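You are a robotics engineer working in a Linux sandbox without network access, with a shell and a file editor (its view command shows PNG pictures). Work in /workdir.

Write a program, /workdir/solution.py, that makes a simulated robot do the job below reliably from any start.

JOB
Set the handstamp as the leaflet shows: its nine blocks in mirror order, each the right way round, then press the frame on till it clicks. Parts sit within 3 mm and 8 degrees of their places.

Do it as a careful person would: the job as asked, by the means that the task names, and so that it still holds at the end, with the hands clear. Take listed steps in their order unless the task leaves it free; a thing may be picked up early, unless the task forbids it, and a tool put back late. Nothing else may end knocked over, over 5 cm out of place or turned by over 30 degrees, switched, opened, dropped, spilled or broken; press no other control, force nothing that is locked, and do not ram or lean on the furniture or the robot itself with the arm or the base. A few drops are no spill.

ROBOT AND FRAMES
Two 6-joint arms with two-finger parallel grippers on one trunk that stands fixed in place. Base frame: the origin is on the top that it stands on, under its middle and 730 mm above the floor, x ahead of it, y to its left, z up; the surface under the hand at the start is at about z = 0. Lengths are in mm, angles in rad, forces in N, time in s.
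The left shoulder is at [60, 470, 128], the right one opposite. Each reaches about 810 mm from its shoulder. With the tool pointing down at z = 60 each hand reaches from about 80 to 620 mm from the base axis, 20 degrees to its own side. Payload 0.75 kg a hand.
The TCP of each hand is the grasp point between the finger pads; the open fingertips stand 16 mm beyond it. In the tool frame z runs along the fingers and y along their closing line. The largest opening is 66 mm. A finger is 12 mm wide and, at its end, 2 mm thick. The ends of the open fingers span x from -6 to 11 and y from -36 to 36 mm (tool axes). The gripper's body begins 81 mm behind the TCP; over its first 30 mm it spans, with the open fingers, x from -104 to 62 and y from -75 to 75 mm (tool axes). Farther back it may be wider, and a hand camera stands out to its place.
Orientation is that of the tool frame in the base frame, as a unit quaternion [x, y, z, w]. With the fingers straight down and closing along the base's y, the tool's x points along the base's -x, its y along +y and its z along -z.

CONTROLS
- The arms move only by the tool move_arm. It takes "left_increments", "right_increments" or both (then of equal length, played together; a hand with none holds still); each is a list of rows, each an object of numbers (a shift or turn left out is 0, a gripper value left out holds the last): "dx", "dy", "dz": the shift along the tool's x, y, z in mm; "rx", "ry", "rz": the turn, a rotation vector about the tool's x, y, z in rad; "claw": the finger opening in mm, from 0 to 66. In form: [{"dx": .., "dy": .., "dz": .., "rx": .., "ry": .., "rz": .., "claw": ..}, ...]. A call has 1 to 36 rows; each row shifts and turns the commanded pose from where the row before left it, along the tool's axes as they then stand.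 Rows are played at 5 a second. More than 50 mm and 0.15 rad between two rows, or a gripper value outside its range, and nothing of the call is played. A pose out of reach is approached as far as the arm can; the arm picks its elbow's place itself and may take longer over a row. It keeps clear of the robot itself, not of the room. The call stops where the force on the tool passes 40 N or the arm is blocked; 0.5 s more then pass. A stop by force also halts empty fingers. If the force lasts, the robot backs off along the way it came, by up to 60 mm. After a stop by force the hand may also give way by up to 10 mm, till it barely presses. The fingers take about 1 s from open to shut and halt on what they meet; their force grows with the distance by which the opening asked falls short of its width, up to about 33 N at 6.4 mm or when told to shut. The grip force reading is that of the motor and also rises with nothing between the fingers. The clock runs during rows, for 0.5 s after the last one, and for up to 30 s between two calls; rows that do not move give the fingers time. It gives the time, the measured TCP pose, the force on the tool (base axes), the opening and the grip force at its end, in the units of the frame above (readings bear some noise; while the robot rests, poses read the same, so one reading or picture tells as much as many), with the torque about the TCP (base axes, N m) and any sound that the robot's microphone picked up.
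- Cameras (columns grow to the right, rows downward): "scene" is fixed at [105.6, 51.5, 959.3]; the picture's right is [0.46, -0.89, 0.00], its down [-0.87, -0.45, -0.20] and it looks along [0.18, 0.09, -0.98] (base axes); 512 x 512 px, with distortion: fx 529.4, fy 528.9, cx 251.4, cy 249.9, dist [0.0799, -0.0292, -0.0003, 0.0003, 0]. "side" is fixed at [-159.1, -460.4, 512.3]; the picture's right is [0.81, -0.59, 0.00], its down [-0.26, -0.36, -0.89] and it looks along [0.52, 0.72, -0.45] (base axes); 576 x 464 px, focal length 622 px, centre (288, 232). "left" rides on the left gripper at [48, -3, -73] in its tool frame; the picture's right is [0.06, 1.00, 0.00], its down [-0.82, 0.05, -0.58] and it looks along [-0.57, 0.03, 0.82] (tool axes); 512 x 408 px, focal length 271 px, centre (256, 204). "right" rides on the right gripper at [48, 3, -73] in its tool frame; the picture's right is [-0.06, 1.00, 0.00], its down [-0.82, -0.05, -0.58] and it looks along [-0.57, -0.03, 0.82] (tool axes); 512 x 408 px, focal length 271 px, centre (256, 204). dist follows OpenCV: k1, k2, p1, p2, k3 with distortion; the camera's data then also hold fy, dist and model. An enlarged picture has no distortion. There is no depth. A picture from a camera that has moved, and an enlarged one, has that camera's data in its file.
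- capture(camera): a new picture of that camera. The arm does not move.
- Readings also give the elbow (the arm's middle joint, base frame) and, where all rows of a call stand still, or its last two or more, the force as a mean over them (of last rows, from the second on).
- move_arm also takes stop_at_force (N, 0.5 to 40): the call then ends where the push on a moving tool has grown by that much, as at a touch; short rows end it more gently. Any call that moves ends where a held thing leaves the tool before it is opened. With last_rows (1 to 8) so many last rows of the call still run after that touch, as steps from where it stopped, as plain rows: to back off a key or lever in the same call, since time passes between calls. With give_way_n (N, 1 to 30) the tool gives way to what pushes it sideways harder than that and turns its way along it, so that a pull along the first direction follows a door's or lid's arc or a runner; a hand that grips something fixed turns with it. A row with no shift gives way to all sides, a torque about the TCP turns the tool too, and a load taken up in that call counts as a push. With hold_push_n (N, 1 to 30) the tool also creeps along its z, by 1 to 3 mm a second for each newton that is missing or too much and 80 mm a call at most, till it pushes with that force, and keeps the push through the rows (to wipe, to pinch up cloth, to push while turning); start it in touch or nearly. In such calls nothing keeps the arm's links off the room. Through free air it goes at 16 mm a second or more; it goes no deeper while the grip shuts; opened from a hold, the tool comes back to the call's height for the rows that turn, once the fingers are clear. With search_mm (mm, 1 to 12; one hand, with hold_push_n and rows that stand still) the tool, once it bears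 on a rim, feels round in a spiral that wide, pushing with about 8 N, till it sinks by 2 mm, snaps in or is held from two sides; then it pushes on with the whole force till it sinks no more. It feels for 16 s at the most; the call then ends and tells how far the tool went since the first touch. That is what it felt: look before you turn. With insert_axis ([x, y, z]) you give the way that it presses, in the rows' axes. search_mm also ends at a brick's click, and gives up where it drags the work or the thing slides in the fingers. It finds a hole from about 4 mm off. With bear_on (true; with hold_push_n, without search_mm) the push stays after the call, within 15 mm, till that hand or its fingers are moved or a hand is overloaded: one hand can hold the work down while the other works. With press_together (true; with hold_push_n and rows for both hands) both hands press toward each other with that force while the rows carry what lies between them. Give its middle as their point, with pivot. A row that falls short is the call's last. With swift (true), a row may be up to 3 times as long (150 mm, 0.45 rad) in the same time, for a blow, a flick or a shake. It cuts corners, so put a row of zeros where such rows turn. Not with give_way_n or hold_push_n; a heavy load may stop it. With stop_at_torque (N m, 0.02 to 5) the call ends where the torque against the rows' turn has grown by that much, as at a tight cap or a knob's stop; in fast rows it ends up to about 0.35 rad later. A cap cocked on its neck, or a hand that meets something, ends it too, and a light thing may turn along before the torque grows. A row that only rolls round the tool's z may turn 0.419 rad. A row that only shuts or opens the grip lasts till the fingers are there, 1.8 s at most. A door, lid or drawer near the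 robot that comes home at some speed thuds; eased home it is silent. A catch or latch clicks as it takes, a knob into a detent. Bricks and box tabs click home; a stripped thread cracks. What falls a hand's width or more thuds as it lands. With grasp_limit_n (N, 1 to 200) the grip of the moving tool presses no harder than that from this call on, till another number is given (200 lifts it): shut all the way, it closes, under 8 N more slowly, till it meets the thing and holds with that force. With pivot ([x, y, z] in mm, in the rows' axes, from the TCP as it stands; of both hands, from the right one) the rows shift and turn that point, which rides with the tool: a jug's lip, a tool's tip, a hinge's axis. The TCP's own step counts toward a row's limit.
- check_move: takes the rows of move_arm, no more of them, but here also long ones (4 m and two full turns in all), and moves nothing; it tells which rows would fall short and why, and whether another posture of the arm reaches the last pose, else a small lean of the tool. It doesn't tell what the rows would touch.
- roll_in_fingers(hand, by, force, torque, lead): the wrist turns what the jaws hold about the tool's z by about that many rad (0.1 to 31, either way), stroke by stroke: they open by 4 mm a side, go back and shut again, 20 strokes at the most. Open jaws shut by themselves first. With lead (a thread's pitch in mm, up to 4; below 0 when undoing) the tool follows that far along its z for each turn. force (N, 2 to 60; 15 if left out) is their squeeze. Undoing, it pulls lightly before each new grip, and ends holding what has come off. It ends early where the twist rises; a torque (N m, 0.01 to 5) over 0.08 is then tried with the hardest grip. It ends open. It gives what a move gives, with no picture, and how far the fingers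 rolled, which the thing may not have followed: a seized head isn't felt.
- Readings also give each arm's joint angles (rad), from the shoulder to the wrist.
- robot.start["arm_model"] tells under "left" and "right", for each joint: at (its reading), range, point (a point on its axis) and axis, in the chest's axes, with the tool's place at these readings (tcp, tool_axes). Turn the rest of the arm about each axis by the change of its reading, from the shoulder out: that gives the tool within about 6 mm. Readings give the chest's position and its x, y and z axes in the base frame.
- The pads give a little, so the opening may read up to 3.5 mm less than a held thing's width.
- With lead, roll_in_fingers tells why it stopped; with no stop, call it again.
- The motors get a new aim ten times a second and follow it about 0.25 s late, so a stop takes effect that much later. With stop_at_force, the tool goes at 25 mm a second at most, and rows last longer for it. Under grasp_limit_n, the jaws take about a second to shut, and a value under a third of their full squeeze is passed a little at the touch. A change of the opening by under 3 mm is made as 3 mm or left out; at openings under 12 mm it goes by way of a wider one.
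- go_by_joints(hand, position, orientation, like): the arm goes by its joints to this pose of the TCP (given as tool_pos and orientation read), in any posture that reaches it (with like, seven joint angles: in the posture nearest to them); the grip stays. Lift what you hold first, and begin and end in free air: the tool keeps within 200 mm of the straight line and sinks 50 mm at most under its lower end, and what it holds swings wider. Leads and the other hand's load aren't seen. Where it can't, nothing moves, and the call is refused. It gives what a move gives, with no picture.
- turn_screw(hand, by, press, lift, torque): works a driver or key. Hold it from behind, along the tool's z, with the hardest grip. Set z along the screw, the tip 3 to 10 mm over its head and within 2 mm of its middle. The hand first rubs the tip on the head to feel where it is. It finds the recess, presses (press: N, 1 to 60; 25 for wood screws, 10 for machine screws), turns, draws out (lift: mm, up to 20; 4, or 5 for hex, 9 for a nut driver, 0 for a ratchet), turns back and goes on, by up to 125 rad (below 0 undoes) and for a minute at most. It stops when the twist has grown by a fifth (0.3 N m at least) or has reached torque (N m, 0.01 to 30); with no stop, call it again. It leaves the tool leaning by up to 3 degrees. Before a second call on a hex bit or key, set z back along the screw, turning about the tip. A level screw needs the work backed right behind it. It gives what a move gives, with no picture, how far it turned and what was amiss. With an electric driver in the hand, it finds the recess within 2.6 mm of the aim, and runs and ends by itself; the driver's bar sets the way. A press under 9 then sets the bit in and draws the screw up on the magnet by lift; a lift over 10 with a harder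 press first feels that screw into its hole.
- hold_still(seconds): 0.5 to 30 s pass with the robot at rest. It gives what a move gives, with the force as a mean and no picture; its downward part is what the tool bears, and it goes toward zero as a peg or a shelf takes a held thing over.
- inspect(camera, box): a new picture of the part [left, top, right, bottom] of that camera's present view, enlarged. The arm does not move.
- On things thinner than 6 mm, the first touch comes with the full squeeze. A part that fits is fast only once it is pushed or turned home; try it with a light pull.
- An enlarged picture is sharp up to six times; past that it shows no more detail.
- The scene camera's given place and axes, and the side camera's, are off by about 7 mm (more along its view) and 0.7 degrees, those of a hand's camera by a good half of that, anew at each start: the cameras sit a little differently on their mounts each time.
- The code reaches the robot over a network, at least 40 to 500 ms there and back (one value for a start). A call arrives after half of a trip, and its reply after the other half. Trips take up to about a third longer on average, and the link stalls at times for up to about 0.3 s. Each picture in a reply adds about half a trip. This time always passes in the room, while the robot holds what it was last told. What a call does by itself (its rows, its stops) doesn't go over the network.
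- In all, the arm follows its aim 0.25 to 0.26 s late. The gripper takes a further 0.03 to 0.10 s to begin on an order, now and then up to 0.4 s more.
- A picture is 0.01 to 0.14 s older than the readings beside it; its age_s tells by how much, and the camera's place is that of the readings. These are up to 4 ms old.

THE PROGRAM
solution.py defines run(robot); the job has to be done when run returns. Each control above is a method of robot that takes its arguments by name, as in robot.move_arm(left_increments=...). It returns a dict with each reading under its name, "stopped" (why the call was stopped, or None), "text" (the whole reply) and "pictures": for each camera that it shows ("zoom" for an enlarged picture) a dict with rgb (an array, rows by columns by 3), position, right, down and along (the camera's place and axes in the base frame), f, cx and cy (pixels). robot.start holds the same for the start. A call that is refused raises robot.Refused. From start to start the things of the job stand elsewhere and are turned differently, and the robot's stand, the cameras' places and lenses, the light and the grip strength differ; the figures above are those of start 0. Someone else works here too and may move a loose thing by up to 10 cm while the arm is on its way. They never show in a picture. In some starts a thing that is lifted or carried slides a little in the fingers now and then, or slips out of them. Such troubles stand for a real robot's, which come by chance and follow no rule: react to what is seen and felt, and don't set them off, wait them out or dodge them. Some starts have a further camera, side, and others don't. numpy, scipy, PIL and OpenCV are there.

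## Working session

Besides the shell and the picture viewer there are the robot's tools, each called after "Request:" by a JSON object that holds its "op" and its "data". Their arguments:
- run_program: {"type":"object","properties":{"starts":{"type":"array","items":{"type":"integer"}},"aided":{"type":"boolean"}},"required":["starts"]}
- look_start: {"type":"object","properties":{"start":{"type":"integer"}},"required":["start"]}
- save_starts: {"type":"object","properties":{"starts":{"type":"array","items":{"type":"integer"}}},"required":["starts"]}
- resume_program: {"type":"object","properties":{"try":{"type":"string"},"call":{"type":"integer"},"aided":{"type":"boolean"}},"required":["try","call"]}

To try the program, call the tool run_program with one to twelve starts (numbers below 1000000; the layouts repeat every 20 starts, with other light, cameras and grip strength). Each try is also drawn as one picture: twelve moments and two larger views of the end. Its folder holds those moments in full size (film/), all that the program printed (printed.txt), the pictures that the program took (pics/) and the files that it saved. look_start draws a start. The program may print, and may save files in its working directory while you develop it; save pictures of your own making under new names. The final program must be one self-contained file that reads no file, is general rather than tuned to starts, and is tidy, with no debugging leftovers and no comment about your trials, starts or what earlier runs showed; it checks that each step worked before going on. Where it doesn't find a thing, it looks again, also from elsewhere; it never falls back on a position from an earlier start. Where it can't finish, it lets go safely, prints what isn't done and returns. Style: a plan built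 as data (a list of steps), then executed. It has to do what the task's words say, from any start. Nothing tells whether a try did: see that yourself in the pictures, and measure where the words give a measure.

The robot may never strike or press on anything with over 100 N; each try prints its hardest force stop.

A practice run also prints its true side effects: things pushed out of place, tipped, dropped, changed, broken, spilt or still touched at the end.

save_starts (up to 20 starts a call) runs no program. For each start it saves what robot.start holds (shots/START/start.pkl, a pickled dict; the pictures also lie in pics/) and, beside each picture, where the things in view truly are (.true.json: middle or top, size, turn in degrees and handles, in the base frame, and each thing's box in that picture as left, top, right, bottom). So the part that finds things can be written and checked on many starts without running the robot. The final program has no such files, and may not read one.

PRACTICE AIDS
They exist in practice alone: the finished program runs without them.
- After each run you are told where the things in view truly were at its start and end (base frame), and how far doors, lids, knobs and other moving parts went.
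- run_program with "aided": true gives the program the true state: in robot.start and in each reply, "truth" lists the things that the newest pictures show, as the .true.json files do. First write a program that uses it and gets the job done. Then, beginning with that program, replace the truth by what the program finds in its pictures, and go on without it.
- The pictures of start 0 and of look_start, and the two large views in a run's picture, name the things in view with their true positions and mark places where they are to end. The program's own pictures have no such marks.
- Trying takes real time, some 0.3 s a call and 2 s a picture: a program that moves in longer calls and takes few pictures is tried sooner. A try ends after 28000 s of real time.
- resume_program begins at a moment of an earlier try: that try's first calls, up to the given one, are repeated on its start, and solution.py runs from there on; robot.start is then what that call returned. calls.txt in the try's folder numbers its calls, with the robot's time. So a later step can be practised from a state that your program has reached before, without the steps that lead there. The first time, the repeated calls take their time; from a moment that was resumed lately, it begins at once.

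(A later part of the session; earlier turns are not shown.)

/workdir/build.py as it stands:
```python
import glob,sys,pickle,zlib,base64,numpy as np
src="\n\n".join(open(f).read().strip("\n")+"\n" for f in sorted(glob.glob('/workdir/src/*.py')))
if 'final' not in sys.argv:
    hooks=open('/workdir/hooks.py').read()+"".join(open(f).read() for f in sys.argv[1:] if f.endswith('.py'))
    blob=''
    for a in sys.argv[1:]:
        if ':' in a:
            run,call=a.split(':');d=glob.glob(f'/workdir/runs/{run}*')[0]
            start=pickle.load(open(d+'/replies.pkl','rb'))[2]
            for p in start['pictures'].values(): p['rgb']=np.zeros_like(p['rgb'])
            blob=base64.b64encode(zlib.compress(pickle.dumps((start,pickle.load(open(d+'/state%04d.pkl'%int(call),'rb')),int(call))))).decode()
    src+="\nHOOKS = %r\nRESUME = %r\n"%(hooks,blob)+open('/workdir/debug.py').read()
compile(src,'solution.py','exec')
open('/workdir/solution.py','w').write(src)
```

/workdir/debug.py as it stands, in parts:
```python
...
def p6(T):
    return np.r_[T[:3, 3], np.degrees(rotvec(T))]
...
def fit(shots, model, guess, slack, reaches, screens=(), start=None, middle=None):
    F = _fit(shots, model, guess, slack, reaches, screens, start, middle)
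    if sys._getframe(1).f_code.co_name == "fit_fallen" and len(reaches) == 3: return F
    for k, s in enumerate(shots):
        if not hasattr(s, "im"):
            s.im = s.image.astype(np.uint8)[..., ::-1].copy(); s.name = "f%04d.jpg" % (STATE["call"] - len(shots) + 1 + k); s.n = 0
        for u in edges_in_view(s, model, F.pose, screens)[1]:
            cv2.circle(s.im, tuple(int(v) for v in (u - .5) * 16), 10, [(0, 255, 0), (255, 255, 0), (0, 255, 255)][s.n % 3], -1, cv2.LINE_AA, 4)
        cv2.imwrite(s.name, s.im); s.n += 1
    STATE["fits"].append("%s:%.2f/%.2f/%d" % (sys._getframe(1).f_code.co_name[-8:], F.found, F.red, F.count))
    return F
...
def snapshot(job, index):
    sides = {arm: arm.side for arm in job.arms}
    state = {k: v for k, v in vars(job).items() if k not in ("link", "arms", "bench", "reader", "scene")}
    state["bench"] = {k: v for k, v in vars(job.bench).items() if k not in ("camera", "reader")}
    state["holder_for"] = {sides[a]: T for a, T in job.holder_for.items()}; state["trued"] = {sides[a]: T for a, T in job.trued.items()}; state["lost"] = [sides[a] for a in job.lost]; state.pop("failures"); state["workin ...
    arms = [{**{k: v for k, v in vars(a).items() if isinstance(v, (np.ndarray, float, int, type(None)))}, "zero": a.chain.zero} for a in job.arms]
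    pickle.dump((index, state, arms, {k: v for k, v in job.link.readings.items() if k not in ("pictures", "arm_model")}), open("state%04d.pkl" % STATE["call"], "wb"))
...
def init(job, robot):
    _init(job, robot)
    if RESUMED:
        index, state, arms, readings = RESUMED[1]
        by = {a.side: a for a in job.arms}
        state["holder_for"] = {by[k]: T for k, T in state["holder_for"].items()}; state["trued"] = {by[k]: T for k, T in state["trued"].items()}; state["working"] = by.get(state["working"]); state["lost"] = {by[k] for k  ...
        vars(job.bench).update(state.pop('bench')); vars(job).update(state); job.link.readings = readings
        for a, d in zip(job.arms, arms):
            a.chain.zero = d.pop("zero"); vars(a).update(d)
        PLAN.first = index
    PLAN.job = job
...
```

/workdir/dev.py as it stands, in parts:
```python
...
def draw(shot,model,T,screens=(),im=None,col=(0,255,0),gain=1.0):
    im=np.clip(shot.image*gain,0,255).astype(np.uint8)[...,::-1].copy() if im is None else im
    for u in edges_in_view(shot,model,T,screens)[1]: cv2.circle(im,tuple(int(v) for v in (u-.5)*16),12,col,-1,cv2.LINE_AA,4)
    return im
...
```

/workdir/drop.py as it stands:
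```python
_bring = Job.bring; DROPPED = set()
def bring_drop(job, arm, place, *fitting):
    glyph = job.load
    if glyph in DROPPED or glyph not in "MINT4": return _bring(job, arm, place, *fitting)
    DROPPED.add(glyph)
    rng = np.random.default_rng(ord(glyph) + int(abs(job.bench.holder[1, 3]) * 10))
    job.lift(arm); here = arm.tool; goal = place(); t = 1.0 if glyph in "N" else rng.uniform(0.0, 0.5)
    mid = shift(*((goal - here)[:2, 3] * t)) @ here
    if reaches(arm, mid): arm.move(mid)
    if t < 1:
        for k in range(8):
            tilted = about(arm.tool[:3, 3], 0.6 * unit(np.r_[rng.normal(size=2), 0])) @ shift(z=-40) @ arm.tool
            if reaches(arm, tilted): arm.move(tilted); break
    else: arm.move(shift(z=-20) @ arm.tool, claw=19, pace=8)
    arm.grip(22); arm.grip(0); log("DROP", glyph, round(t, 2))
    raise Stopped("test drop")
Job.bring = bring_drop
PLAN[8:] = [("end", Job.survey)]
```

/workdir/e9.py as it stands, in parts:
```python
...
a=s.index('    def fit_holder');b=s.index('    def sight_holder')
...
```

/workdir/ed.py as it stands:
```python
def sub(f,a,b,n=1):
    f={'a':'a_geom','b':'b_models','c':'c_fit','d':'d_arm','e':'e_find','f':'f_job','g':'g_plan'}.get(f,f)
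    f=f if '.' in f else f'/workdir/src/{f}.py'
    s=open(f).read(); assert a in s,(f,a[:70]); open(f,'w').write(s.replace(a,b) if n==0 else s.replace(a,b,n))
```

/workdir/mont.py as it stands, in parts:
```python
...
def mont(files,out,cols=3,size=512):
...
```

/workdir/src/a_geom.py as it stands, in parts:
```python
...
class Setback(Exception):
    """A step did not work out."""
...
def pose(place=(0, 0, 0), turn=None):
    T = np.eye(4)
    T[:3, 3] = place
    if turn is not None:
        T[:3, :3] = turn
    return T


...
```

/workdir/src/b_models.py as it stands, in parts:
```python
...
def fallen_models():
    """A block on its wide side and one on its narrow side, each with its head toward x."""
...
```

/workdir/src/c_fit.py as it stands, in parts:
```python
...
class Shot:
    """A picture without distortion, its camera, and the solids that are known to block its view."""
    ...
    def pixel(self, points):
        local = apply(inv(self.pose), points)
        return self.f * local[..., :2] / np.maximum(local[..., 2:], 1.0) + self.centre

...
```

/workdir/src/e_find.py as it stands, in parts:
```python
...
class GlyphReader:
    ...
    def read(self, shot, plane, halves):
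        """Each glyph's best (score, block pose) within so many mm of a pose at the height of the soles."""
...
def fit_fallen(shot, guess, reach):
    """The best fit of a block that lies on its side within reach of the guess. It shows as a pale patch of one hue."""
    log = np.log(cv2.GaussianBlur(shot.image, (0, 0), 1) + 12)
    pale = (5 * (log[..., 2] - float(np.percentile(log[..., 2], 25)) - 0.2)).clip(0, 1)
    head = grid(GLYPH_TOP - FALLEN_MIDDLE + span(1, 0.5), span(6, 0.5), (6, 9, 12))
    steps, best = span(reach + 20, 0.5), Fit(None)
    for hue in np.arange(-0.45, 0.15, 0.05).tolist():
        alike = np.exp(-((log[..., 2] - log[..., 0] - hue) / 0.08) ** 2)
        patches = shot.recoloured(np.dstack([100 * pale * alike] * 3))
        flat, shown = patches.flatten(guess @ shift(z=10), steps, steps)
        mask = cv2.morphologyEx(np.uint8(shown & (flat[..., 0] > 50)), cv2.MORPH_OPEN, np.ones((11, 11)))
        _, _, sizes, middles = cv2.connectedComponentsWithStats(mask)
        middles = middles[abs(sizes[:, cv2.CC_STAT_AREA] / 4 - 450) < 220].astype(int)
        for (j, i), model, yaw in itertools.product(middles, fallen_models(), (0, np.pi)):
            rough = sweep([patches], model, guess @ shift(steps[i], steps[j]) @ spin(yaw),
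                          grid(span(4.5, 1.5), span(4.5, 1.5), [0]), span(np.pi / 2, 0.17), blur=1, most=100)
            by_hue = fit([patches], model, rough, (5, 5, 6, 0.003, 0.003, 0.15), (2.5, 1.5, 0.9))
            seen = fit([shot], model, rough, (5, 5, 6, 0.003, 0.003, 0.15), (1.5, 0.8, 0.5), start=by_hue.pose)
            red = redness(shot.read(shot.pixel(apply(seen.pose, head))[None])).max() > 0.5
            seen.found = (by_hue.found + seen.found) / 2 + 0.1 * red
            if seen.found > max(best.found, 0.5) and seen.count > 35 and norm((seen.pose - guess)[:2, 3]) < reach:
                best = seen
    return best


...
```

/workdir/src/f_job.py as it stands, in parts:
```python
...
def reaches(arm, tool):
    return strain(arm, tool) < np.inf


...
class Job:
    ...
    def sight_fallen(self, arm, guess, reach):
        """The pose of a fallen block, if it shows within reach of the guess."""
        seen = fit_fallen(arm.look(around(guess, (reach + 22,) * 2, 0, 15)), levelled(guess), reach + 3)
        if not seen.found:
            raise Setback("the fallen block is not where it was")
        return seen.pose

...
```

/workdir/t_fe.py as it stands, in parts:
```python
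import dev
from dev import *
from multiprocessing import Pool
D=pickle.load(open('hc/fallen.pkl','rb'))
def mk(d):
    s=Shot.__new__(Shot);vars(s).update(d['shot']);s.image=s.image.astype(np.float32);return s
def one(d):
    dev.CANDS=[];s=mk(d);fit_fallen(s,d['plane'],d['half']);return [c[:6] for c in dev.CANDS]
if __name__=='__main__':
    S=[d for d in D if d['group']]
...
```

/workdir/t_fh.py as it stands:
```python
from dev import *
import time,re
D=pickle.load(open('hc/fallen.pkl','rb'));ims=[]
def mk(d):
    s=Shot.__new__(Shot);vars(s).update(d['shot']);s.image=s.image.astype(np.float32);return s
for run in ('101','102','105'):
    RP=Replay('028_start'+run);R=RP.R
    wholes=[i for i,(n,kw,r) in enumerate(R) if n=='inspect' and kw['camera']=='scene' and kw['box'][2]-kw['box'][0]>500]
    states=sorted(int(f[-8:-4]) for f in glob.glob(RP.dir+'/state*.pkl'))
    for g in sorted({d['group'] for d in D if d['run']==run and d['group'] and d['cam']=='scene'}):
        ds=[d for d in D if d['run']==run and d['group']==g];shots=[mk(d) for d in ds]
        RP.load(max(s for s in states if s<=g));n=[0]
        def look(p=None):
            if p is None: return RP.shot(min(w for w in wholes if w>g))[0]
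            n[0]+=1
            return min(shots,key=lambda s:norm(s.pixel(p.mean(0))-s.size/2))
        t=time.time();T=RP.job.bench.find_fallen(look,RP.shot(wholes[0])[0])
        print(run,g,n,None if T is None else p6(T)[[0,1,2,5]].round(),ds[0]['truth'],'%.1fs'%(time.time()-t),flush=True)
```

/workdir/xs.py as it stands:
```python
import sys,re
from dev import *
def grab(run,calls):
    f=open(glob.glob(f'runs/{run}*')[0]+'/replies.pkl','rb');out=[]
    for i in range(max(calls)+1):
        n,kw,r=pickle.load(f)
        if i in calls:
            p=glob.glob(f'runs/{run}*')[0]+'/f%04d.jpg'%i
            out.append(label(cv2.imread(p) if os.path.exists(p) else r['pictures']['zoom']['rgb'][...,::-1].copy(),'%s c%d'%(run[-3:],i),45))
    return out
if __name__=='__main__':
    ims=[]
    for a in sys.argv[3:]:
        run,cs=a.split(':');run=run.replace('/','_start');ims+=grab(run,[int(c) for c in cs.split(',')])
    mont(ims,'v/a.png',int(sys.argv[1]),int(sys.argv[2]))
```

View /workdir/v/a.png

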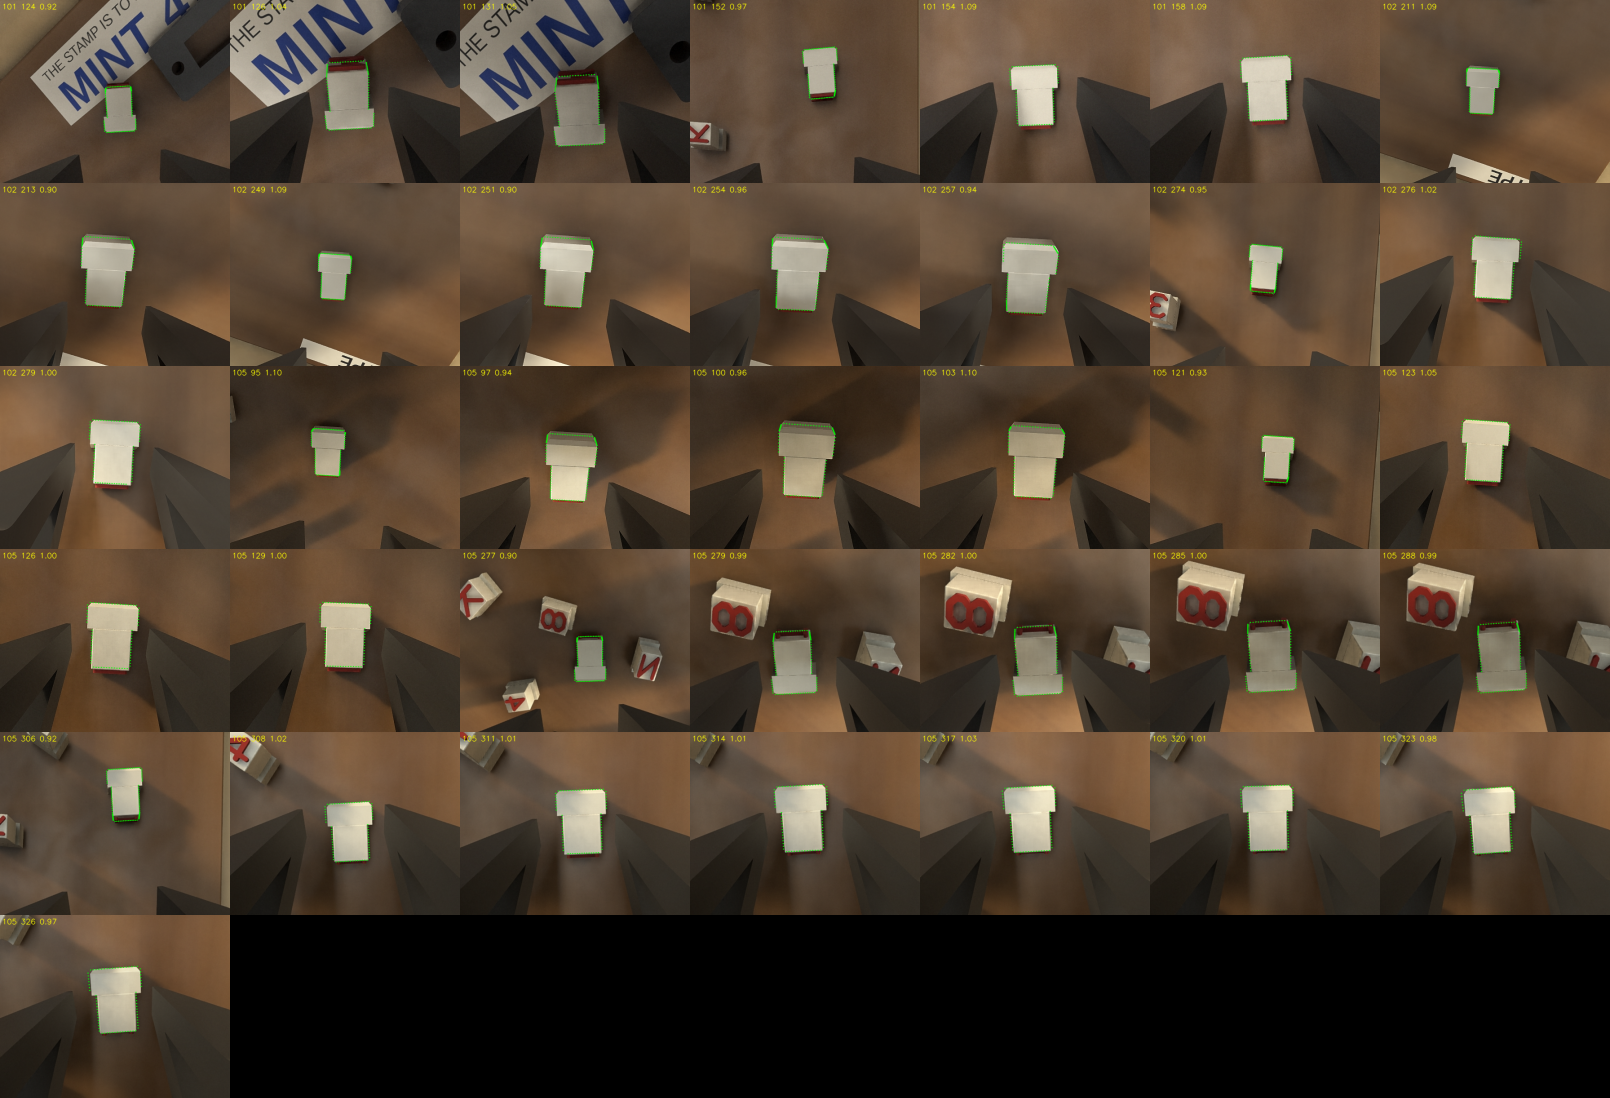

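```bash
cd /workdir && cat >> t_fh.py <<'EOF'
EOF
python3 - <<'EOF'
s=open('/workdir/t_fh.py').read()
s=s.replace("for run in ('101'","import dev\n_f=dev.fit_fallen\ndef ff(sh,g,r):\n    F=_f(sh,g,r)\n    if F.found:\n        print('    %.2f'%F.found,p6(F.pose)[[0,1,2,5]].round());u=sh.pixel(F.pose[:3,3]).astype(int);im=draw(sh,list(fallen_models())[1],F.pose);ims.append(cv2.resize(np.pad(im,((70,70),(70,70),(0,0)))[u[1]:u[1]+140,u[0]:u[0]+140],(280,280)))\n    return F\ndev.fit_fallen=ff\nfor run in ('101'")+"mont(ims,'v/a.png',6,250)\n"
open('/workdir/t_fh.py','w').write(s)
EOF
OMP_NUM_THREADS=1 python3 t_fh.py | cut -c1-60
```

```text
    0.66 [408. -17.  17. -34.]
101 110 [3] [411. -15.  10. -34.] {'M': array([395., -13.,  
    0.73 [349. 301.  16.  17.]
102 82 [2] [350. 303.  10.  17.] {'M': array([333., 295.,  1
    0.72 [349. 301.  14.  17.]
102 197 [2] [350. 303.  10.  17.] {'M': array([333., 295.,  
    0.72 [350. 303.  10.  17.]
102 235 [2] [350. 303.  10.  17.] {'M': array([333., 295.,  
    0.55 [230. -36.  63.   0.]
102 472 [11] [230. -36.  60.   0.] {'N': array([105.,  14., 
102 586 [11] None {'N': array([105.,  14.,   9.])} 1.1s
    0.54 [230. -38.  61.  -0.]
102 700 [11] [230. -38.  60.  -0.] {'N': array([105.,  14., 
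    0.53 [230. -36.  63.   0.]
102 824 [11] [230. -36.  60.   0.] {'N': array([105.,  14., 
    0.98 [ 286.  236.   16. -152.]
105 81 [2] [ 287.  236.   10. -152.] {'M': array([307., 252.
    0.86 [ 229. -169.   17. -133.]
105 233 [5] [ 230. -172.   10. -133.] {'I': array([ 249., -1
    0.86 [ 229. -169.   17. -133.]
105 263 [6] [ 230. -172.   10. -133.] {'I': array([ 249., -1
    0.66 [ 331. -235.    6.  -87.]
105 362 [5] [ 331. -234.   10.  -87.] {'I': array([ 346., -2
    0.65 [ 331. -235.    6.  -87.]
105 392 [6] [ 331. -234.   10.  -87.] {'I': array([ 346., -2
    0.67 [ 331. -235.    6.  -87.]
105 422 [6] [ 331. -234.   10.  -87.] {'I': array([ 346., -2
```

View /workdir/v/a.png

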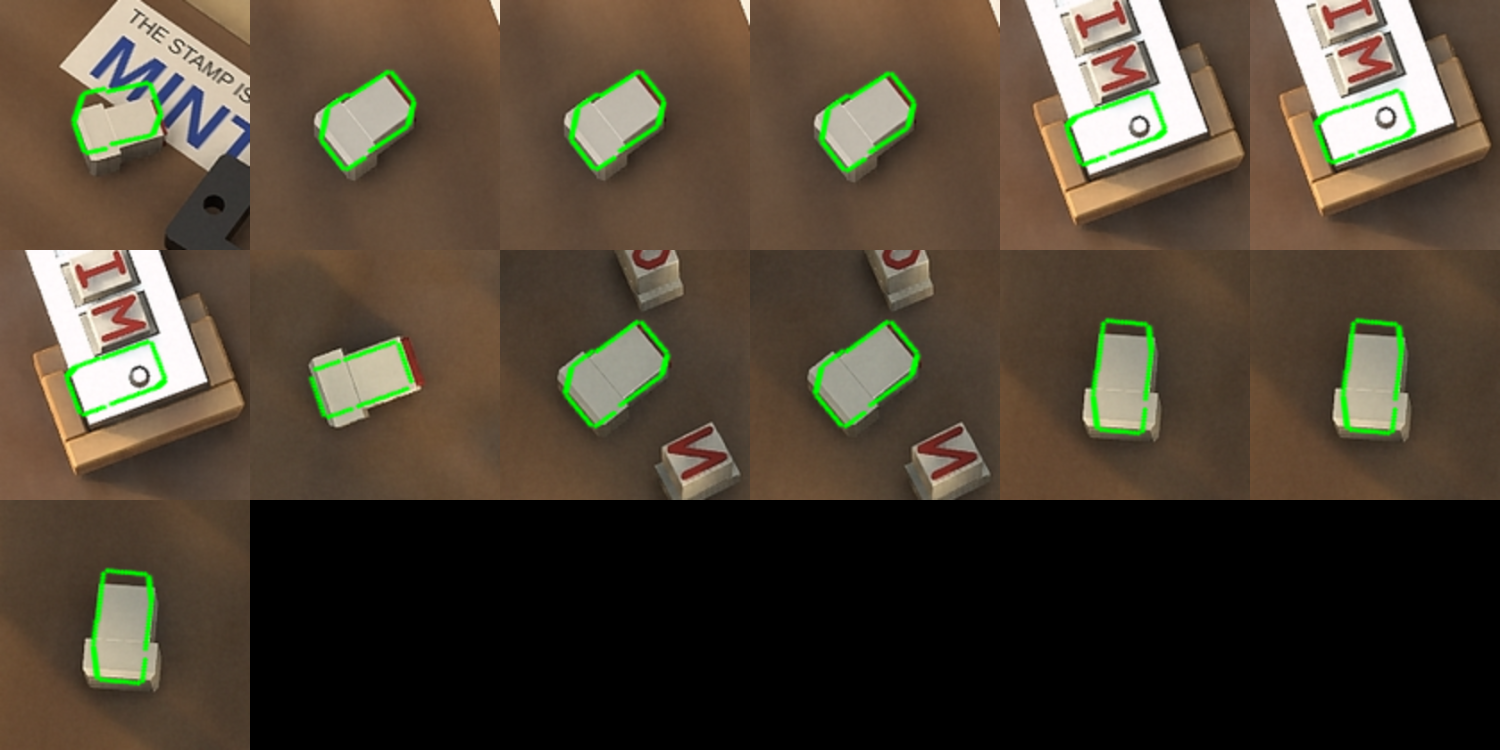

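```bash
cd /workdir && python3 - <<'EOF'
from ed import sub
sub('e','max(best.found, 0.5)','max(best.found, 0.58)')
sub('f','''        if not seen.found:
            raise Setback("the fallen block is not where it was")''','''        if seen.found < 0.7:
            raise Setback("the fallen block is not where it was")''')
sub('debug.py','''"fit_fallen" and len(reaches) == 3: return F''','''"fit_fallen" and reaches[0] > 2: return F''')
sub('debug.py','''("link", "arms", "bench", "reader", "scene")}''','''("link", "arms", "bench", "reader", "scene", "first_view")}; state["first_view"] = job.first_view and {**vars(job.first_view), "image": job.first_view.image.astype(np.uint8)}''')
sub('debug.py','''        by = {a.side: a for a in job.arms}
''','''        by = {a.side: a for a in job.arms}
        if state.get("first_view"):
            v = Shot.__new__(Shot); vars(v).update(state["first_view"]); v.image = v.image.astype(np.float32); state["first_view"] = v
''')
EOF
python3 build.py drop.py
```

```text
(no output)
```

Request:
{"op": "run_program", "data": {"starts": [100,101,105,107,112,116], "aided": true}}

```text
start 100: the program ran to its end; ended at 187 s after 200 calls; force stops 0; side effects: none; picture: runs/029_start100/film.png
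truly, at the start (base frame, mm): letter m block middle [384.0, 278.0, 23.0], turned 3.0 degrees; letter i block middle [321.0, -3.0, 23.0], turned -73.0 degrees; letter n block middle [274.0, -56.0, 23.0], turned -176.0 degrees; letter t block middle [255.0, 295.0, 23.0], turned -99.0 degrees; figure four block middle [320.0, -115.0, 23.0], turned -79.0 degrees; figure seven block middle [255.0, 240.0, 23.0], turned -84.0 degrees; figure two block middle [334.0, 323.0, 23.0], turned 41.0 degrees; figure three block middle [331.0, 243.0, 23.0], turned -54.0 degrees; figure eight block middle [255.0, -115.0, 23.0], turned -87.0 degrees; retaining frame middle [420.0, 35.0, 15.0], turned -114.0 degrees; type holder middle [270.0, 90.0, 40.0], turned -90.0 degrees; letter k block middle [320.0, -170.0, 23.0], turned -96.0 degrees; figure six block middle [255.0, -170.0, 23.0], turned -83.0 degrees; type board middle [330.0, 90.0, 27.0], turned -90.0 degrees; letter a block middle [255.0, 350.0, 23.0], turned -76.0 degrees; handstamp leaflet middle [614.0, 106.0, 133.0], turned -93.0 degrees
truly, at the end (base frame, mm): letter m block middle [352.0, 190.0, 16.0], turned -76.0 degrees; letter i block middle [321.0, -3.0, 23.0], turned -73.0 degrees; letter n block middle [274.0, -56.0, 23.0], turned -176.0 degrees; letter t block middle [255.0, 295.0, 23.0], turned -99.0 degrees; figure four block middle [320.0, -115.0, 23.0], turned -79.0 degrees; figure seven block middle [255.0, 240.0, 23.0], turned -84.0 degrees; figure two block middle [334.0, 323.0, 23.0], turned 41.0 degrees; figure three block middle [331.0, 243.0, 23.0], turned -54.0 degrees; figure eight block middle [255.0, -115.0, 23.0], turned -87.0 degrees; retaining frame middle [420.0, 35.0, 15.0],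 turned -114.0 degrees; letter a block middle [255.0, 350.0, 23.0], turned -76.0 degrees; letter k block middle [320.0, -170.0, 23.0], turned -96.0 degrees; figure six block middle [255.0, -170.0, 23.0], turned -83.0 degrees; type holder middle [270.0, 90.0, 40.0], turned -90.0 degrees; type board middle [330.0, 90.0, 27.0], turned -90.0 degrees
set block M: test drop
set block M: the part is not where it was
set block M: the part is not where it was
set block M: the part is not where it was
set block M: the fallen block is not where it was
Not done: set block M; set block I; set block N; set block T; set block 4; end

start 101: the program ran to its end; ended at 538 s after 445 calls; force stops 0; side effects: none; picture: runs/029_start101/film.png
truly, at the start (base frame, mm): letter m block middle [407.0, 123.0, 23.0], turned -130.0 degrees; letter i block middle [336.0, -175.0, 23.0], turned -161.0 degrees; letter n block middle [271.0, -187.0, 23.0], turned -31.0 degrees; letter t block middle [255.0, 145.0, 23.0], turned -99.0 degrees; figure four block middle [322.0, -229.0, 23.0], turned -10.0 degrees; figure seven block middle [279.0, 60.0, 23.0], turned 12.0 degrees; figure two block middle [320.0, 200.0, 23.0], turned -80.0 degrees; figure three block middle [342.0, 52.0, 23.0], turned 175.0 degrees; figure eight block middle [248.0, -245.0, 23.0], turned 171.0 degrees; retaining frame middle [397.0, -133.0, 15.0], turned 94.0 degrees; letter k block middle [320.0, -320.0, 23.0], turned -96.0 degrees; figure six block middle [255.0, -320.0, 23.0], turned -83.0 degrees; type holder middle [270.0, -60.0, 40.0], turned -90.0 degrees; letter a block middle [255.0, 200.0, 23.0], turned -76.0 degrees; type board middle [330.0, -60.0, 27.0], turned -90.0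 degrees; handstamp leaflet middle [589.0, -163.0, 133.0], turned -90.0 degrees
truly, at the end (base frame, mm): letter m block middle [473.0, 0.0, 6.0], turned -179.0 degrees; letter i block middle [336.0, -175.0, 23.0], turned -161.0 degrees; letter n block middle [271.0, -187.0, 23.0], turned -31.0 degrees; letter t block middle [255.0, 145.0, 23.0], turned -99.0 degrees; figure four block middle [322.0, -229.0, 23.0], turned -10.0 degrees; figure seven block middle [279.0, 60.0, 23.0], turned 11.0 degrees; figure two block middle [320.0, 200.0, 23.0], turned -80.0 degrees; figure three block middle [342.0, 52.0, 23.0], turned 175.0 degrees; figure eight block middle [248.0, -245.0, 23.0], turned 171.0 degrees; retaining frame middle [397.0, -133.0, 15.0], turned 94.0 degrees; letter k block middle [320.0, -320.0, 23.0], turned -96.0 degrees; figure six block middle [255.0, -320.0, 23.0], turned -83.0 degrees; letter a block middle [255.0, 200.0, 23.0], turned -76.0 degrees; tasting tray middle [345.0, 785.0, 14.0], turned -90.0 degrees; handstamp leaflet middle [589.0, -163.0, 133.0], turned -90.0 degrees
set block M: test drop
set block M: block M is not found
set block M: block M is not found
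set block M: block M is not found
set block M: block M is not found
Not done: set block M; set block I; set block N; set block T; set block 4; end

start 105: the program ran to its end; ended at 443 s after 326 calls; force stops 0; side effects: none; picture: runs/029_start105/film.png
truly, at the start (base frame, mm): letter m block middle [304.0, 256.0, 23.0], turned 26.0 degrees; letter i block middle [270.0, -110.0, 23.0], turned -178.0 degrees; letter n block middle [224.0, -129.0, 23.0], turned 125.0 degrees; letter t block middle [211.0, 258.0, 23.0], turned -32.0 degrees; figure four block middle [298.0, -168.0, 23.0], turned 55.0 degrees; figure seven block middle [221.0, 187.0, 23.0], turned -57.0 degrees; figure two block middle [294.0, 318.0, 23.0], turned -151.0 degrees; figure three block middle [278.0, 92.0, 23.0], turned 171.0 degrees; figure eight block middle [245.0, -183.0, 23.0], turned 31.0 degrees; retaining frame middle [328.0, -42.0, 15.0], turned 89.0 degrees; type holder middle [220.0, 40.0, 40.0], turned -90.0 degrees; type board middle [280.0, 40.0, 27.0], turned -90.0 degrees; handstamp leaflet middle [530.0, -32.0, 133.0], turned -88.0 degrees; letter k block middle [270.0, -220.0, 23.0], turned -96.0 degrees; letter a block middle [205.0, 300.0, 23.0], turned -76.0 degrees; figure six block middle [205.0, -220.0, 23.0], turned -83.0 degrees
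truly, at the end (base frame, mm): letter m block middle [220.0, -25.0, 64.0], turned -90.0 degrees; letter i block middle [251.0, -142.0, 16.0], turned -86.0 degrees; letter n block middle [224.0, -129.0, 23.0], turned 125.0 degrees; letter t block middle [211.0, 258.0, 23.0], turned -32.0 degrees; figure four block middle [298.0, -168.0, 23.0], turned 55.0 degrees; figure seven block middle [221.0, 187.0, 23.0], turned -57.0 degrees; figure two block middle [294.0, 318.0, 23.0], turned -151.0 degrees; figure three block middle [278.0, 92.0, 23.0], turned 171.0 degrees; figure eight block middle [245.0, -183.0, 23.0], turned 31.0 degrees; retaining frame middle [328.0, -42.0, 15.0], turned 89.0 degrees; letter a block middle [205.0, 300.0, 23.0], turned -76.0 degrees; letter k block middle [270.0, -220.0, 23.0], turned -96.0 degrees; figure six block middle [205.0, -220.0, 23.0], turned -83.0 degrees
set block M: test drop
set block I: test drop
set block I: the fallen block is not where it was
set block I: the fallen block is not where it was
set block I: the fallen block is not where it was
set block I: the fallen block is not where it was
Not done: set block I; set block N; set block T; set block 4; end

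start 107: the program ran to its end; ended at 1051 s after 716 calls; force stops 0; side effects: none; picture: runs/029_start107/film.png
truly, at the start (base frame, mm): letter m block middle [304.0, 173.0, 23.0], turned 109.0 degrees; letter i block middle [270.0, -160.0, 23.0], turned -178.0 degrees; letter n block middle [205.0, -160.0, 23.0], turned -102.0 degrees; letter t block middle [205.0, 195.0, 23.0], turned -99.0 degrees; figure four block middle [270.0, -215.0, 23.0], turned -79.0 degrees; figure seven block middle [233.0, 142.0, 23.0], turned -1.0 degrees; figure two block middle [257.0, 341.0, 23.0], turned -55.0 degrees; figure three block middle [271.0, 125.0, 23.0], turned -8.0 degrees; figure eight block middle [234.0, -224.0, 23.0], turned -61.0 degrees; retaining frame middle [336.0, -19.0, 15.0], turned -45.0 degrees; type holder middle [220.0, -10.0, 40.0], turned -90.0 degrees; letter k block middle [270.0, -270.0, 23.0], turned -96.0 degrees; type board middle [280.0, -10.0, 27.0], turned -90.0 degrees; figure six block middle [205.0, -270.0, 23.0], turned -83.0 degrees; letter a block middle [205.0, 250.0, 23.0], turned -76.0 degrees; handstamp leaflet middle [554.0, 80.0, 133.0], turned -93.0 degrees
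truly, at the end (base frame, mm): letter m block middle [200.0, -67.0, 64.0], turned -92.0 degrees; letter i block middle [201.0, -52.0, 64.0], turned -92.0 degrees; letter n block middle [239.0, -33.0, 16.0], turned -88.0 degrees; letter t block middle [193.0, 202.0, 23.0], turned -100.0 degrees; figure four block middle [250.0, -210.0, 23.0], turned -77.0 degrees; figure seven block middle [220.0, 149.0, 23.0], turned -2.0 degrees; figure two block middle [248.0, 347.0, 23.0], turned -56.0 degrees; figure three block middle [257.0, 131.0, 23.0], turned -9.0 degrees; figure eight block middle [203.0, -227.0, 23.0], turned -23.0 degrees; retaining frame middle [322.0, -12.0, 15.0], turned -49.0 degrees; letter k block middle [249.0, -264.0, 23.0], turned -97.0 degrees; letter a block middle [194.0, 257.0, 23.0], turned -77.0 degrees; figure six block middle [184.0, -263.0, 23.0], turned -84.0 degrees; tasting tray middle [295.0, 835.0, 14.0], turned -90.0 degrees
set block M: test drop
set block I: test drop
set block N: test drop
set block N: the fingers do not get over the part
set block N: block N is not found
set block N: block N is not found
set block N: block N is not found
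Not done: set block N; set block T; set block 4; end

start 112: the program ran to its end; ended at 389 s after 373 calls; force stops 0; side effects: none; picture: runs/029_start112/film.png
truly, at the start (base frame, mm): letter m block middle [352.0, 128.0, 23.0], turned 51.0 degrees; letter i block middle [274.0, -191.0, 23.0], turned 50.0 degrees; letter n block middle [196.0, -214.0, 23.0], turned 73.0 degrees; letter t block middle [236.0, 159.0, 23.0], turned 106.0 degrees; figure four block middle [270.0, -265.0, 23.0], turned -79.0 degrees; figure seven block middle [219.0, 108.0, 23.0], turned -31.0 degrees; figure two block middle [274.0, 255.0, 23.0], turned 107.0 degrees; figure three block middle [285.0, 99.0, 23.0], turned 87.0 degrees; figure eight block middle [247.0, -231.0, 23.0], turned 88.0 degrees; retaining frame middle [309.0, -25.0, 15.0], turned 105.0 degrees; letter k block middle [270.0, -320.0, 23.0], turned -96.0 degrees; handstamp leaflet middle [563.0, -119.0, 133.0], turned -92.0 degrees; type holder middle [220.0, -60.0, 40.0], turned -90.0 degrees; type board middle [280.0, -60.0, 27.0], turned -90.0 degrees; letter a block middle [205.0, 200.0, 23.0], turned -76.0 degrees; figure six block middle [205.0, -320.0, 23.0], turned -83.0 degrees
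truly, at the end (base frame, mm): letter m block middle [345.0, 1.0, 19.0], turned -121.0 degrees; letter i block middle [274.0, -191.0, 23.0], turned 50.0 degrees; letter n block middle [196.0, -214.0, 23.0], turned 73.0 degrees; letter t block middle [236.0, 159.0, 23.0], turned 106.0 degrees; figure four block middle [270.0, -265.0, 23.0], turned -79.0 degrees; figure seven block middle [219.0, 108.0, 23.0], turned -31.0 degrees; figure two block middle [274.0, 255.0, 23.0], turned 107.0 degrees; figure three block middle [285.0, 99.0, 23.0], turned 87.0 degrees; figure eight block middle [247.0, -231.0, 23.0], turned 88.0 degrees; retaining frame middle [302.0, -33.0, 15.0], turned 110.0 degrees; letter k block middle [270.0, -320.0, 23.0], turned -96.0 degrees; figure six block middle [205.0, -320.0, 23.0], turned -83.0 degrees; letter a block middle [205.0, 200.0, 23.0], turned -76.0 degrees; tasting tray middle [295.0, 785.0, 14.0], turned -90.0 degrees
set block M: test drop
set block M: block M is not found
set block M: the fallen block is not where it was
set block M: block M is not found
set block M: block M is not found
Not done: set block M; set block I; set block N; set block T; set block 4; end

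start 116: the program ran to its end; ended at 330 s after 205 calls; force stops 0; side effects: none; picture: runs/029_start116/film.png
truly, at the start (base frame, mm): letter m block middle [373.0, 186.0, 23.0], turned 129.0 degrees; letter i block middle [317.0, -102.0, 23.0], turned 122.0 degrees; letter n block middle [255.0, -160.0, 23.0], turned -102.0 degrees; letter t block middle [255.0, 195.0, 23.0], turned -99.0 degrees; figure four block middle [340.0, -219.0, 23.0], turned 140.0 degrees; figure seven block middle [255.0, 140.0, 23.0], turned -84.0 degrees; figure two block middle [292.0, 238.0, 23.0], turned -135.0 degrees; figure three block middle [347.0, 32.0, 23.0], turned 46.0 degrees; figure eight block middle [263.0, -191.0, 23.0], turned 16.0 degrees; retaining frame middle [409.0, -68.0, 15.0], turned 85.0 degrees; type holder middle [270.0, -10.0, 40.0], turned -90.0 degrees; letter k block middle [320.0, -270.0, 23.0], turned -96.0 degrees; figure six block middle [255.0, -270.0, 23.0], turned -83.0 degrees; type board middle [330.0, -10.0, 27.0], turned -90.0 degrees; letter a block middle [255.0, 250.0, 23.0], turned -76.0 degrees; handstamp leaflet middle [615.0, -66.0, 133.0], turned -89.0 degrees
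truly, at the end (base frame, mm): letter m block middle [280.0, -55.0, 67.0], turned 134.0 degrees; letter i block middle [317.0, -102.0, 23.0], turned 123.0 degrees; letter n block middle [255.0, -160.0, 23.0], turned -102.0 degrees; letter t block middle [255.0, 195.0, 23.0], turned -99.0 degrees; figure four block middle [340.0, -219.0, 23.0], turned 140.0 degrees; figure seven block middle [255.0, 140.0, 23.0], turned -84.0 degrees; figure two block middle [292.0, 238.0, 23.0], turned -135.0 degrees; figure three block middle [347.0, 32.0, 23.0], turned 46.0 degrees; figure eight block middle [263.0, -191.0, 23.0], turned 16.0 degrees; retaining frame middle [409.0, -68.0, 15.0], turned 85.0 degrees; letter k block middle [320.0, -270.0, 23.0], turned -96.0 degrees; figure six block middle [255.0, -270.0, 23.0], turned -83.0 degrees; letter a block middle [255.0, 250.0, 23.0], turned -76.0 degrees; tasting tray middle [345.0, 835.0, 14.0], turned -90.0 degrees
set block M: test drop
set block M: the part is not where it was
set block M: the part is not where it was
set block M: the part is not where it was
set block M: the part is not where it was
Not done: set block M; set block I; set block N; set block T; set block 4; end
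```

```bash
cd /workdir && for s in 100 116 112; do echo == $s; awk '/DROP/{f=1} f' runs/029_start$s/log.txt | grep -v "approach\| sink \|prepare\|true_arms\|take_stock\|let_go\|set_block" | cut -c1-190 | head -24; done;  echo == 105; awk '/DROP I/{f=1} f' runs/029_start105/log.txt | grep -v "approach\| sink \|prepare\|true_arms\|take_stock\|let_go\|set_block" | cut -c1-190 | head -24
```

```text
== 100
  91.7 c64 DROP M 0.17
  91.7 c64 SETBACK seat_block test drop 
  97.1 c82 > find_fallen
  97.1 c90   find_fallen [362.57 193.99  10.     0.     0.    52.16] 
  97.1 c90 > stand_up
  97.1 c90   plan_fallen left [1.5 0.  3.5 0.  0.  0. ] 
  97.1 c90   free_spot a fallen block [397.84 291.   -89.63] 
  97.1 c90 > pick l a fallen block 24 20
 108.2 c92 SETBACK sight_fallen the fallen block is not where it was 
 109.9 c94 SETBACK sight_fallen the fallen block is not where it was 
 111.9 c96 SETBACK sight_fallen the fallen block is not where it was 
 111.9 c96 SETBACK pick the part is not where it was 
 118.0 c113 > find_fallen
 118.0 c124   find_fallen [362.59 193.98  10.     0.     0.    52.15] 
 118.0 c124 > stand_up
 118.0 c124   plan_fallen left [1.5 0.  3.5 0.  0.  0. ] 
 118.0 c124   free_spot a fallen block [397.86 291.01 -89.64] 
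 118.0 c124 > pick l a fallen block 24 20
 130.2 c126 SETBACK sight_fallen the fallen block is not where it was 
 132.0 c128 SETBACK sight_fallen the fallen block is not where it was 
 133.9 c130 SETBACK sight_fallen the fallen block is not where it was 
 133.9 c130 SETBACK pick the part is not where it was 
 140.1 c147 > find_fallen
 140.1 c158   find_fallen [362.6  193.98  10.     0.     0.    52.11] 
== 116
 190.2 c99 DROP M 0.4
 190.2 c99 SETBACK seat_block test drop 
 198.1 c117 > find_fallen
 198.1 c120   find_fallen [286.51 -53.54  10.     0.     0.    -5.14] 
 198.1 c120 > stand_up
 198.1 c120   plan_fallen right [  1.5    0.     5.1   35.76  -0.   176.41] 
 198.1 c120   free_spot a fallen block [ 392.07 -278.88  -90.28] 
 198.1 c120 > pick r a fallen block 24 20
 216.4 c122 SETBACK sight_fallen the fallen block is not where it was t_fallen:0.16/0.00/15 t_fallen:0.14/0.00/10 t_fallen:0.14/0.00/13 t_fallen:0.16/0.00/15
 219.1 c124 SETBACK sight_fallen the fallen block is not where it was t_fallen:0.37/0.00/25 t_fallen:0.30/0.00/21 t_fallen:0.33/0.00/32 t_fallen:0.35/0.00/29 t_fallen:0.66/0.00/63 t_fallen:0
 222.4 c126 SETBACK sight_fallen the fallen block is not where it was t_fallen:0.08/0.00/8 t_fallen:0.11/0.00/9 t_fallen:0.14/0.00/13 t_fallen:0.15/0.00/13
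 222.4 c126 SETBACK pick the part is not where it was 
 230.4 c143 > find_fallen
 230.4 c146   find_fallen [286.52 -53.55  10.     0.     0.    -5.07] 
 230.4 c146 > stand_up
 230.4 c146   plan_fallen right [  1.5    0.     5.1   35.76  -0.   176.41] 
 230.4 c146   free_spot a fallen block [ 392.07 -278.88  -90.28] 
 230.4 c146 > pick r a fallen block 24 20
 249.0 c148 SETBACK sight_fallen the fallen block is not where it was t_fallen:0.15/0.00/14 t_fallen:0.12/0.00/11 t_fallen:0.18/0.00/17 t_fallen:0.16/0.00/14 t_fallen:0.13/0.00/12 t_fallen:0
 251.9 c150 SETBACK sight_fallen the fallen block is not where it was t_fallen:0.28/0.00/23 t_fallen:0.21/0.00/17 t_fallen:0.29/0.00/28 t_fallen:0.23/0.00/22 t_fallen:0.45/0.00/43 t_fallen:0
 255.5 c152 SETBACK sight_fallen the fallen block is not where it was t_fallen:0.11/0.00/11 t_fallen:0.12/0.00/10 t_fallen:0.12/0.00/12 t_fallen:0.07/0.00/7
 255.5 c152 SETBACK pick the part is not where it was 
 263.5 c169 > find_fallen
 263.5 c172   find_fallen [282.52 -50.93  10.     0.     0.   174.59] 
== 112
  95.7 c64 DROP M 0.41
  95.7 c64 SETBACK seat_block test drop 
 106.8 c83 > find_fallen
 106.8 c86   find_fallen None 
 106.8 c86 > search block M
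 179.2 c152 SETBACK search block M is not found 
 185.0 c169 > find_fallen
 185.0 c172   find_fallen [350.95  -1.79  10.     0.     0.   -52.92] 
 185.0 c172 > stand_up
 185.0 c172   plan_fallen right [  1.5    0.     5.1   35.76  -0.   176.41] 
 185.0 c172   free_spot a fallen block [ 340.37 -208.48  -90.14] 
 185.0 c172 > pick r a fallen block 24 20
 196.3 c174   sight_fallen r 25 d [ 3.93  2.91  6.3   0.01 -0.   -0.23] tip [  36.82   -2.16   99.51  -35.72   -0.82 -176.22] t_fallen:0.46/0.00/44
 199.8 c176   sight_fallen r 10 d [  -7.29   -1.     -1.62    0.01    0.01 -179.84] tip [ -7.79  -0.54  36.88   0.3  -22.82  -0.12] t_fallen:0.46/0.00/41
 208.8 c179   sight_fallen r 8 d [  -4.71    2.11   -6.53    0.05   -0.18 -179.91] tip [ -6.69   2.31  24.58  -0.17 -22.73   0.12] t_fallen:0.94/0.00/90
 215.5 c180 TRUTH M [ 345.    1.   19. -121.   98.]
 215.5 c180 TRUTH frame [302. -33.  15. 110.   0.]
 221.2 c184 SETBACK sight_fallen the fallen block is not where it was t_fallen:0.41/0.00/39 t_fallen:0.29/0.00/20 t_fallen:0.43/0.00/40 t_fallen:0.49/0.00/46 t_fallen:0.49/0.00/47 t_fallen:0
 230.6 c202 > find_fallen
 230.6 c212   find_fallen None 
 230.6 c212 > search block M
 303.8 c279 SETBACK search block M is not found 
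 309.5 c296 > find_fallen
 309.5 c306   find_fallen None 
== 105
 315.6 c208 DROP I 0.32
 315.6 c208 SETBACK seat_block test drop 
 324.2 c225 > find_fallen
 324.2 c231   find_fallen [ 232.78 -162.48   10.     -0.     -0.   -109.31] 
 324.2 c231 > stand_up
 324.2 c231   plan_fallen right [ 1.5   0.    4.54  0.   14.9   0.  ] 
 324.2 c231   free_spot a fallen block [ 333.56 -213.97  -89.76] 
 324.2 c231 > pick r a fallen block 24 20
 337.6 c234   sight_fallen r 25 d [-6.29 -0.38  6.04  0.   -0.07 -1.29] tip [ 33.14   2.16 106.71   0.12  15.45   1.15] t_fallen:0.39/0.00/39
 340.9 c236 SETBACK sight_fallen the fallen block is not where it was t_fallen:0.09/0.00/7 t_fallen:0.20/0.00/15 t_fallen:0.20/0.00/17 t_fallen:0.18/0.00/15 t_fallen:0.21/0.00/15 t_fallen:0.
 353.8 c254 > find_fallen
 353.8 c260   find_fallen [ 232.79 -162.47   10.     -0.     -0.   -109.29] 
 353.8 c260 > stand_up
 353.8 c260   plan_fallen right [ 1.5   0.    4.54  0.   14.9   0.  ] 
 353.8 c260   free_spot a fallen block [ 333.56 -213.97  -89.76] 
 353.8 c260 > pick r a fallen block 24 20
 367.2 c263   sight_fallen r 25 d [-6.5  -0.19  4.58  0.   -0.06 -1.08] tip [ 35.57   1.02 106.36  -0.15  14.97   1.2 ] t_fallen:0.44/0.00/44
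 370.5 c265 SETBACK sight_fallen the fallen block is not where it was t_fallen:0.14/0.00/9 t_fallen:0.30/0.00/22 t_fallen:0.01/0.00/1 t_fallen:0.17/0.00/15 t_fallen:0.19/0.00/14 t_fallen:0.2
 383.5 c283 > find_fallen
 383.5 c289   find_fallen [ 232.78 -162.49   10.     -0.     -0.   -109.32] 
 383.5 c289 > stand_up
 383.5 c289   plan_fallen right [ 1.5   0.    4.54  0.   14.9   0.  ] 
 383.5 c289   free_spot a fallen block [ 333.56 -213.97  -89.76] 
 383.5 c289 > pick r a fallen block 24 20
```

```bash
cd /workdir && awk '/DROP N/{f=1} f' runs/029_start107/log.txt | grep -v "prepare\|true_arms\|let_go\|set_block" | cut -c1-190 | head -70; grep -n "TRUTH type board" runs/029_start107/log.txt | head
```

```text
 612.9 c335 DROP N 1.0
 612.9 c335 SETBACK seat_block test drop 
 619.8 c352   take_stock H [229.76 -10.4  -89.92] seated MI | A[215, 248, -75] 2[267, 338, -55] T[215, 193, -100] 3[281, 124, -10] 7[243, 141, 0] 4[280, -215, -75] 8[233, -232, -20] K[280, -
 619.8 c352 > find_fallen
 619.8 c362   find_fallen [266.09 -42.38  10.     0.     0.   -76.39] 
 619.8 c362 > stand_up
 619.8 c362   plan_fallen right [  1.5    0.     5.1   35.76  -0.   176.41] 
 619.8 c362   free_spot a fallen block [ 340.04 -210.25  -89.92] 
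 619.8 c362 > pick r a fallen block 24 20
 637.1 c364   sight_fallen r 25 d [ 2.03  2.1   2.14 -0.02  0.01 -0.01] tip [  40.08   -1.41  108.5   -35.82    0.36 -176.21] t_fallen:0.40/0.00/38
 641.4 c366   sight_fallen r 10 d [-0.62 -1.48 -1.36  0.04  0.02  0.15] tip [  1.07   3.18  36.8   36.07  -0.33 175.99] t_fallen:0.48/0.00/45
 644.3 c367 TRUTH N [ 256.  -39.   16. -109.   90.]
 648.2 c369 TRUTH N [ 256.  -39.   16. -102.   90.]
 650.3 c370 TRUTH N [ 256.  -39.   16. -112.   90.]
 650.3 c370   approach miss [ 2.18 -0.62  2.86  0.29 -0.17 -0.44] 
 650.3 c371   sight_fallen r 8 d [-0.12 -0.01 -0.77 -0.02 -0.06 -0.1 ] tip [  2.7    2.07  26.75  36.16  -0.5  176.04] t_fallen:0.70/0.00/57
 653.2 c372 TRUTH M [215. -73.  67. -90.   9.]
 653.2 c372 TRUTH I [215. -57.  67. -90.   9.]
 653.2 c372 TRUTH N [254. -38.  16. -99.  90.]
 653.2 c372 TRUTH T [203. 196.  23. -99.   0.]
 653.2 c372 TRUTH 4 [ 268. -215.   23.  -76.    0.]
 653.2 c372 TRUTH 7 [231. 143.  23.  -1.   0.]
 653.2 c372 TRUTH 3 [269. 126.  23.  -8.   0.]
 653.2 c372 TRUTH 8 [ 221. -232.   23.  -22.    0.]
 653.2 c372 TRUTH frame [337. -16.  15. -48.   0.]
 653.2 c372 TRUTH type holder [219.  -8.  43. -90.   9.]
 653.2 c372 TRUTH type board [278.  -9.  27. -90.   0.]
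 653.2 c372 TRUTH K [ 268. -269.   23.  -96.    0.]
 653.2 c372 TRUTH 6 [ 203. -269.   23.  -83.    0.]
 655.2 c373 TRUTH M [214. -73.  67. -90.  11.]
 655.2 c373 TRUTH I [214. -57.  67. -90.  11.]
 655.2 c373 TRUTH N [ 253.  -38.   16. -104.   90.]
 655.2 c373 TRUTH 2 [255. 342.  23. -55.   0.]
 655.2 c373 TRUTH type holder [219.  -8.  44. -90.  11.]
 655.2 c373 TRUTH A [203. 252.  23. -76.   0.]
 657.3 c374 TRUTH M [216. -74.  64. -90.   0.]
 657.3 c374 TRUTH I [216. -59.  64. -90.   0.]
 657.3 c374 TRUTH type holder [216.  -9.  40. -90.   0.]
 657.3 c374   approach miss [ 0.5  -1.13  0.38 -0.11 -0.08 -0.41] 
 657.3 c375 TRUTH N [ 253.  -38.   16. -106.   90.]
 657.3 c375   sight_fallen r 8 d [-1.54 -2.18  0.02  0.01 -0.03 -0.08] tip [  4.29   2.45  23.45  35.55  -0.18 176.13] t_fallen:0.68/0.00/51
 660.2 c376 TRUTH M [208. -71.  69. -90.  20.]
 660.2 c376 TRUTH I [208. -56.  69. -90.  20.]
 660.2 c376 TRUTH N [250. -37.  16. -99.  90.]
 660.2 c376 TRUTH T [201. 198.  23. -99.   0.]
 660.2 c376 TRUTH 4 [ 264. -214.   23.  -76.    0.]
 660.2 c376 TRUTH 7 [229. 145.  23.  -1.   0.]
 660.2 c376 TRUTH 3 [267. 127.  23.  -9.   0.]
 660.2 c376 TRUTH 8 [ 217. -231.   23.  -22.    0.]
 660.2 c376 TRUTH frame [333. -15.  15. -48.   0.]
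 660.2 c376 TRUTH type holder [217.  -7.  47. -90.  20.]
 660.2 c376 TRUTH type board [274.  -8.  27. -90.   0.]
 660.2 c376 TRUTH K [ 264. -268.   23.  -96.    0.]
 660.2 c376 TRUTH 6 [ 199. -267.   23.  -83.    0.]
 660.2 c376 TRUTH A [201. 253.  23. -76.   0.]
 662.4 c377 TRUTH M [213. -73.  64. -90.   0.]
 662.4 c377 TRUTH I [213. -58.  64. -90.   0.]
 662.4 c377 TRUTH N [ 250.  -37.   16. -106.   90.]
 662.4 c377 TRUTH type holder [213.  -8.  40. -90.   0.]
 662.4 c377   approach miss [ 0.26 -0.32 -0.43 -0.2   0.15 -0.47] 
 662.4 c378   sight_fallen r 8 d [-1.8  -2.11 -0.16 -0.    0.   -0.03] tip [  3.72   2.26  22.82  35.42   0.15 176.  ] t_fallen:0.69/0.00/52
 665.3 c379 TRUTH M [205. -70.  68. -91.  15.]
 665.3 c379 TRUTH I [205. -55.  68. -90.  15.]
 665.3 c379 TRUTH N [ 247.  -36.   16. -103.   90.]
 665.3 c379 TRUTH T [ 198.  199.   23. -100.    0.]
 665.3 c379 TRUTH 4 [ 260. -213.   23.  -76.    0.]
 665.3 c379 TRUTH 7 [226. 146.  23.  -2.   0.]
 665.3 c379 TRUTH 2 [252. 344.  23. -56.   0.]
 665.3 c379 TRUTH 3 [263. 128.  23.  -9.   0.]
 665.3 c379 TRUTH 8 [ 212. -230.   23.  -23.    0.]
318: 653.2 c372 TRUTH type board [278.  -9.  27. -90.   0.]
343: 660.2 c376 TRUTH type board [274.  -8.  27. -90.   0.]
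364: 665.3 c379 TRUTH type board [270.  -7.  27. -91.   0.]
384: 670.3 c382 TRUTH type board [268.  -6.  27. -91.   0.]
406: 675.3 c385 TRUTH type board [262.  -4.  27. -91.   0.]
```

```bash
cd /workdir && python3 xs.py 4 400 029/100:92,94 029/116:120,122,124 029/112:174,176 029/105:234,236 029/107:364,366,371
```

```text
(no output)
```

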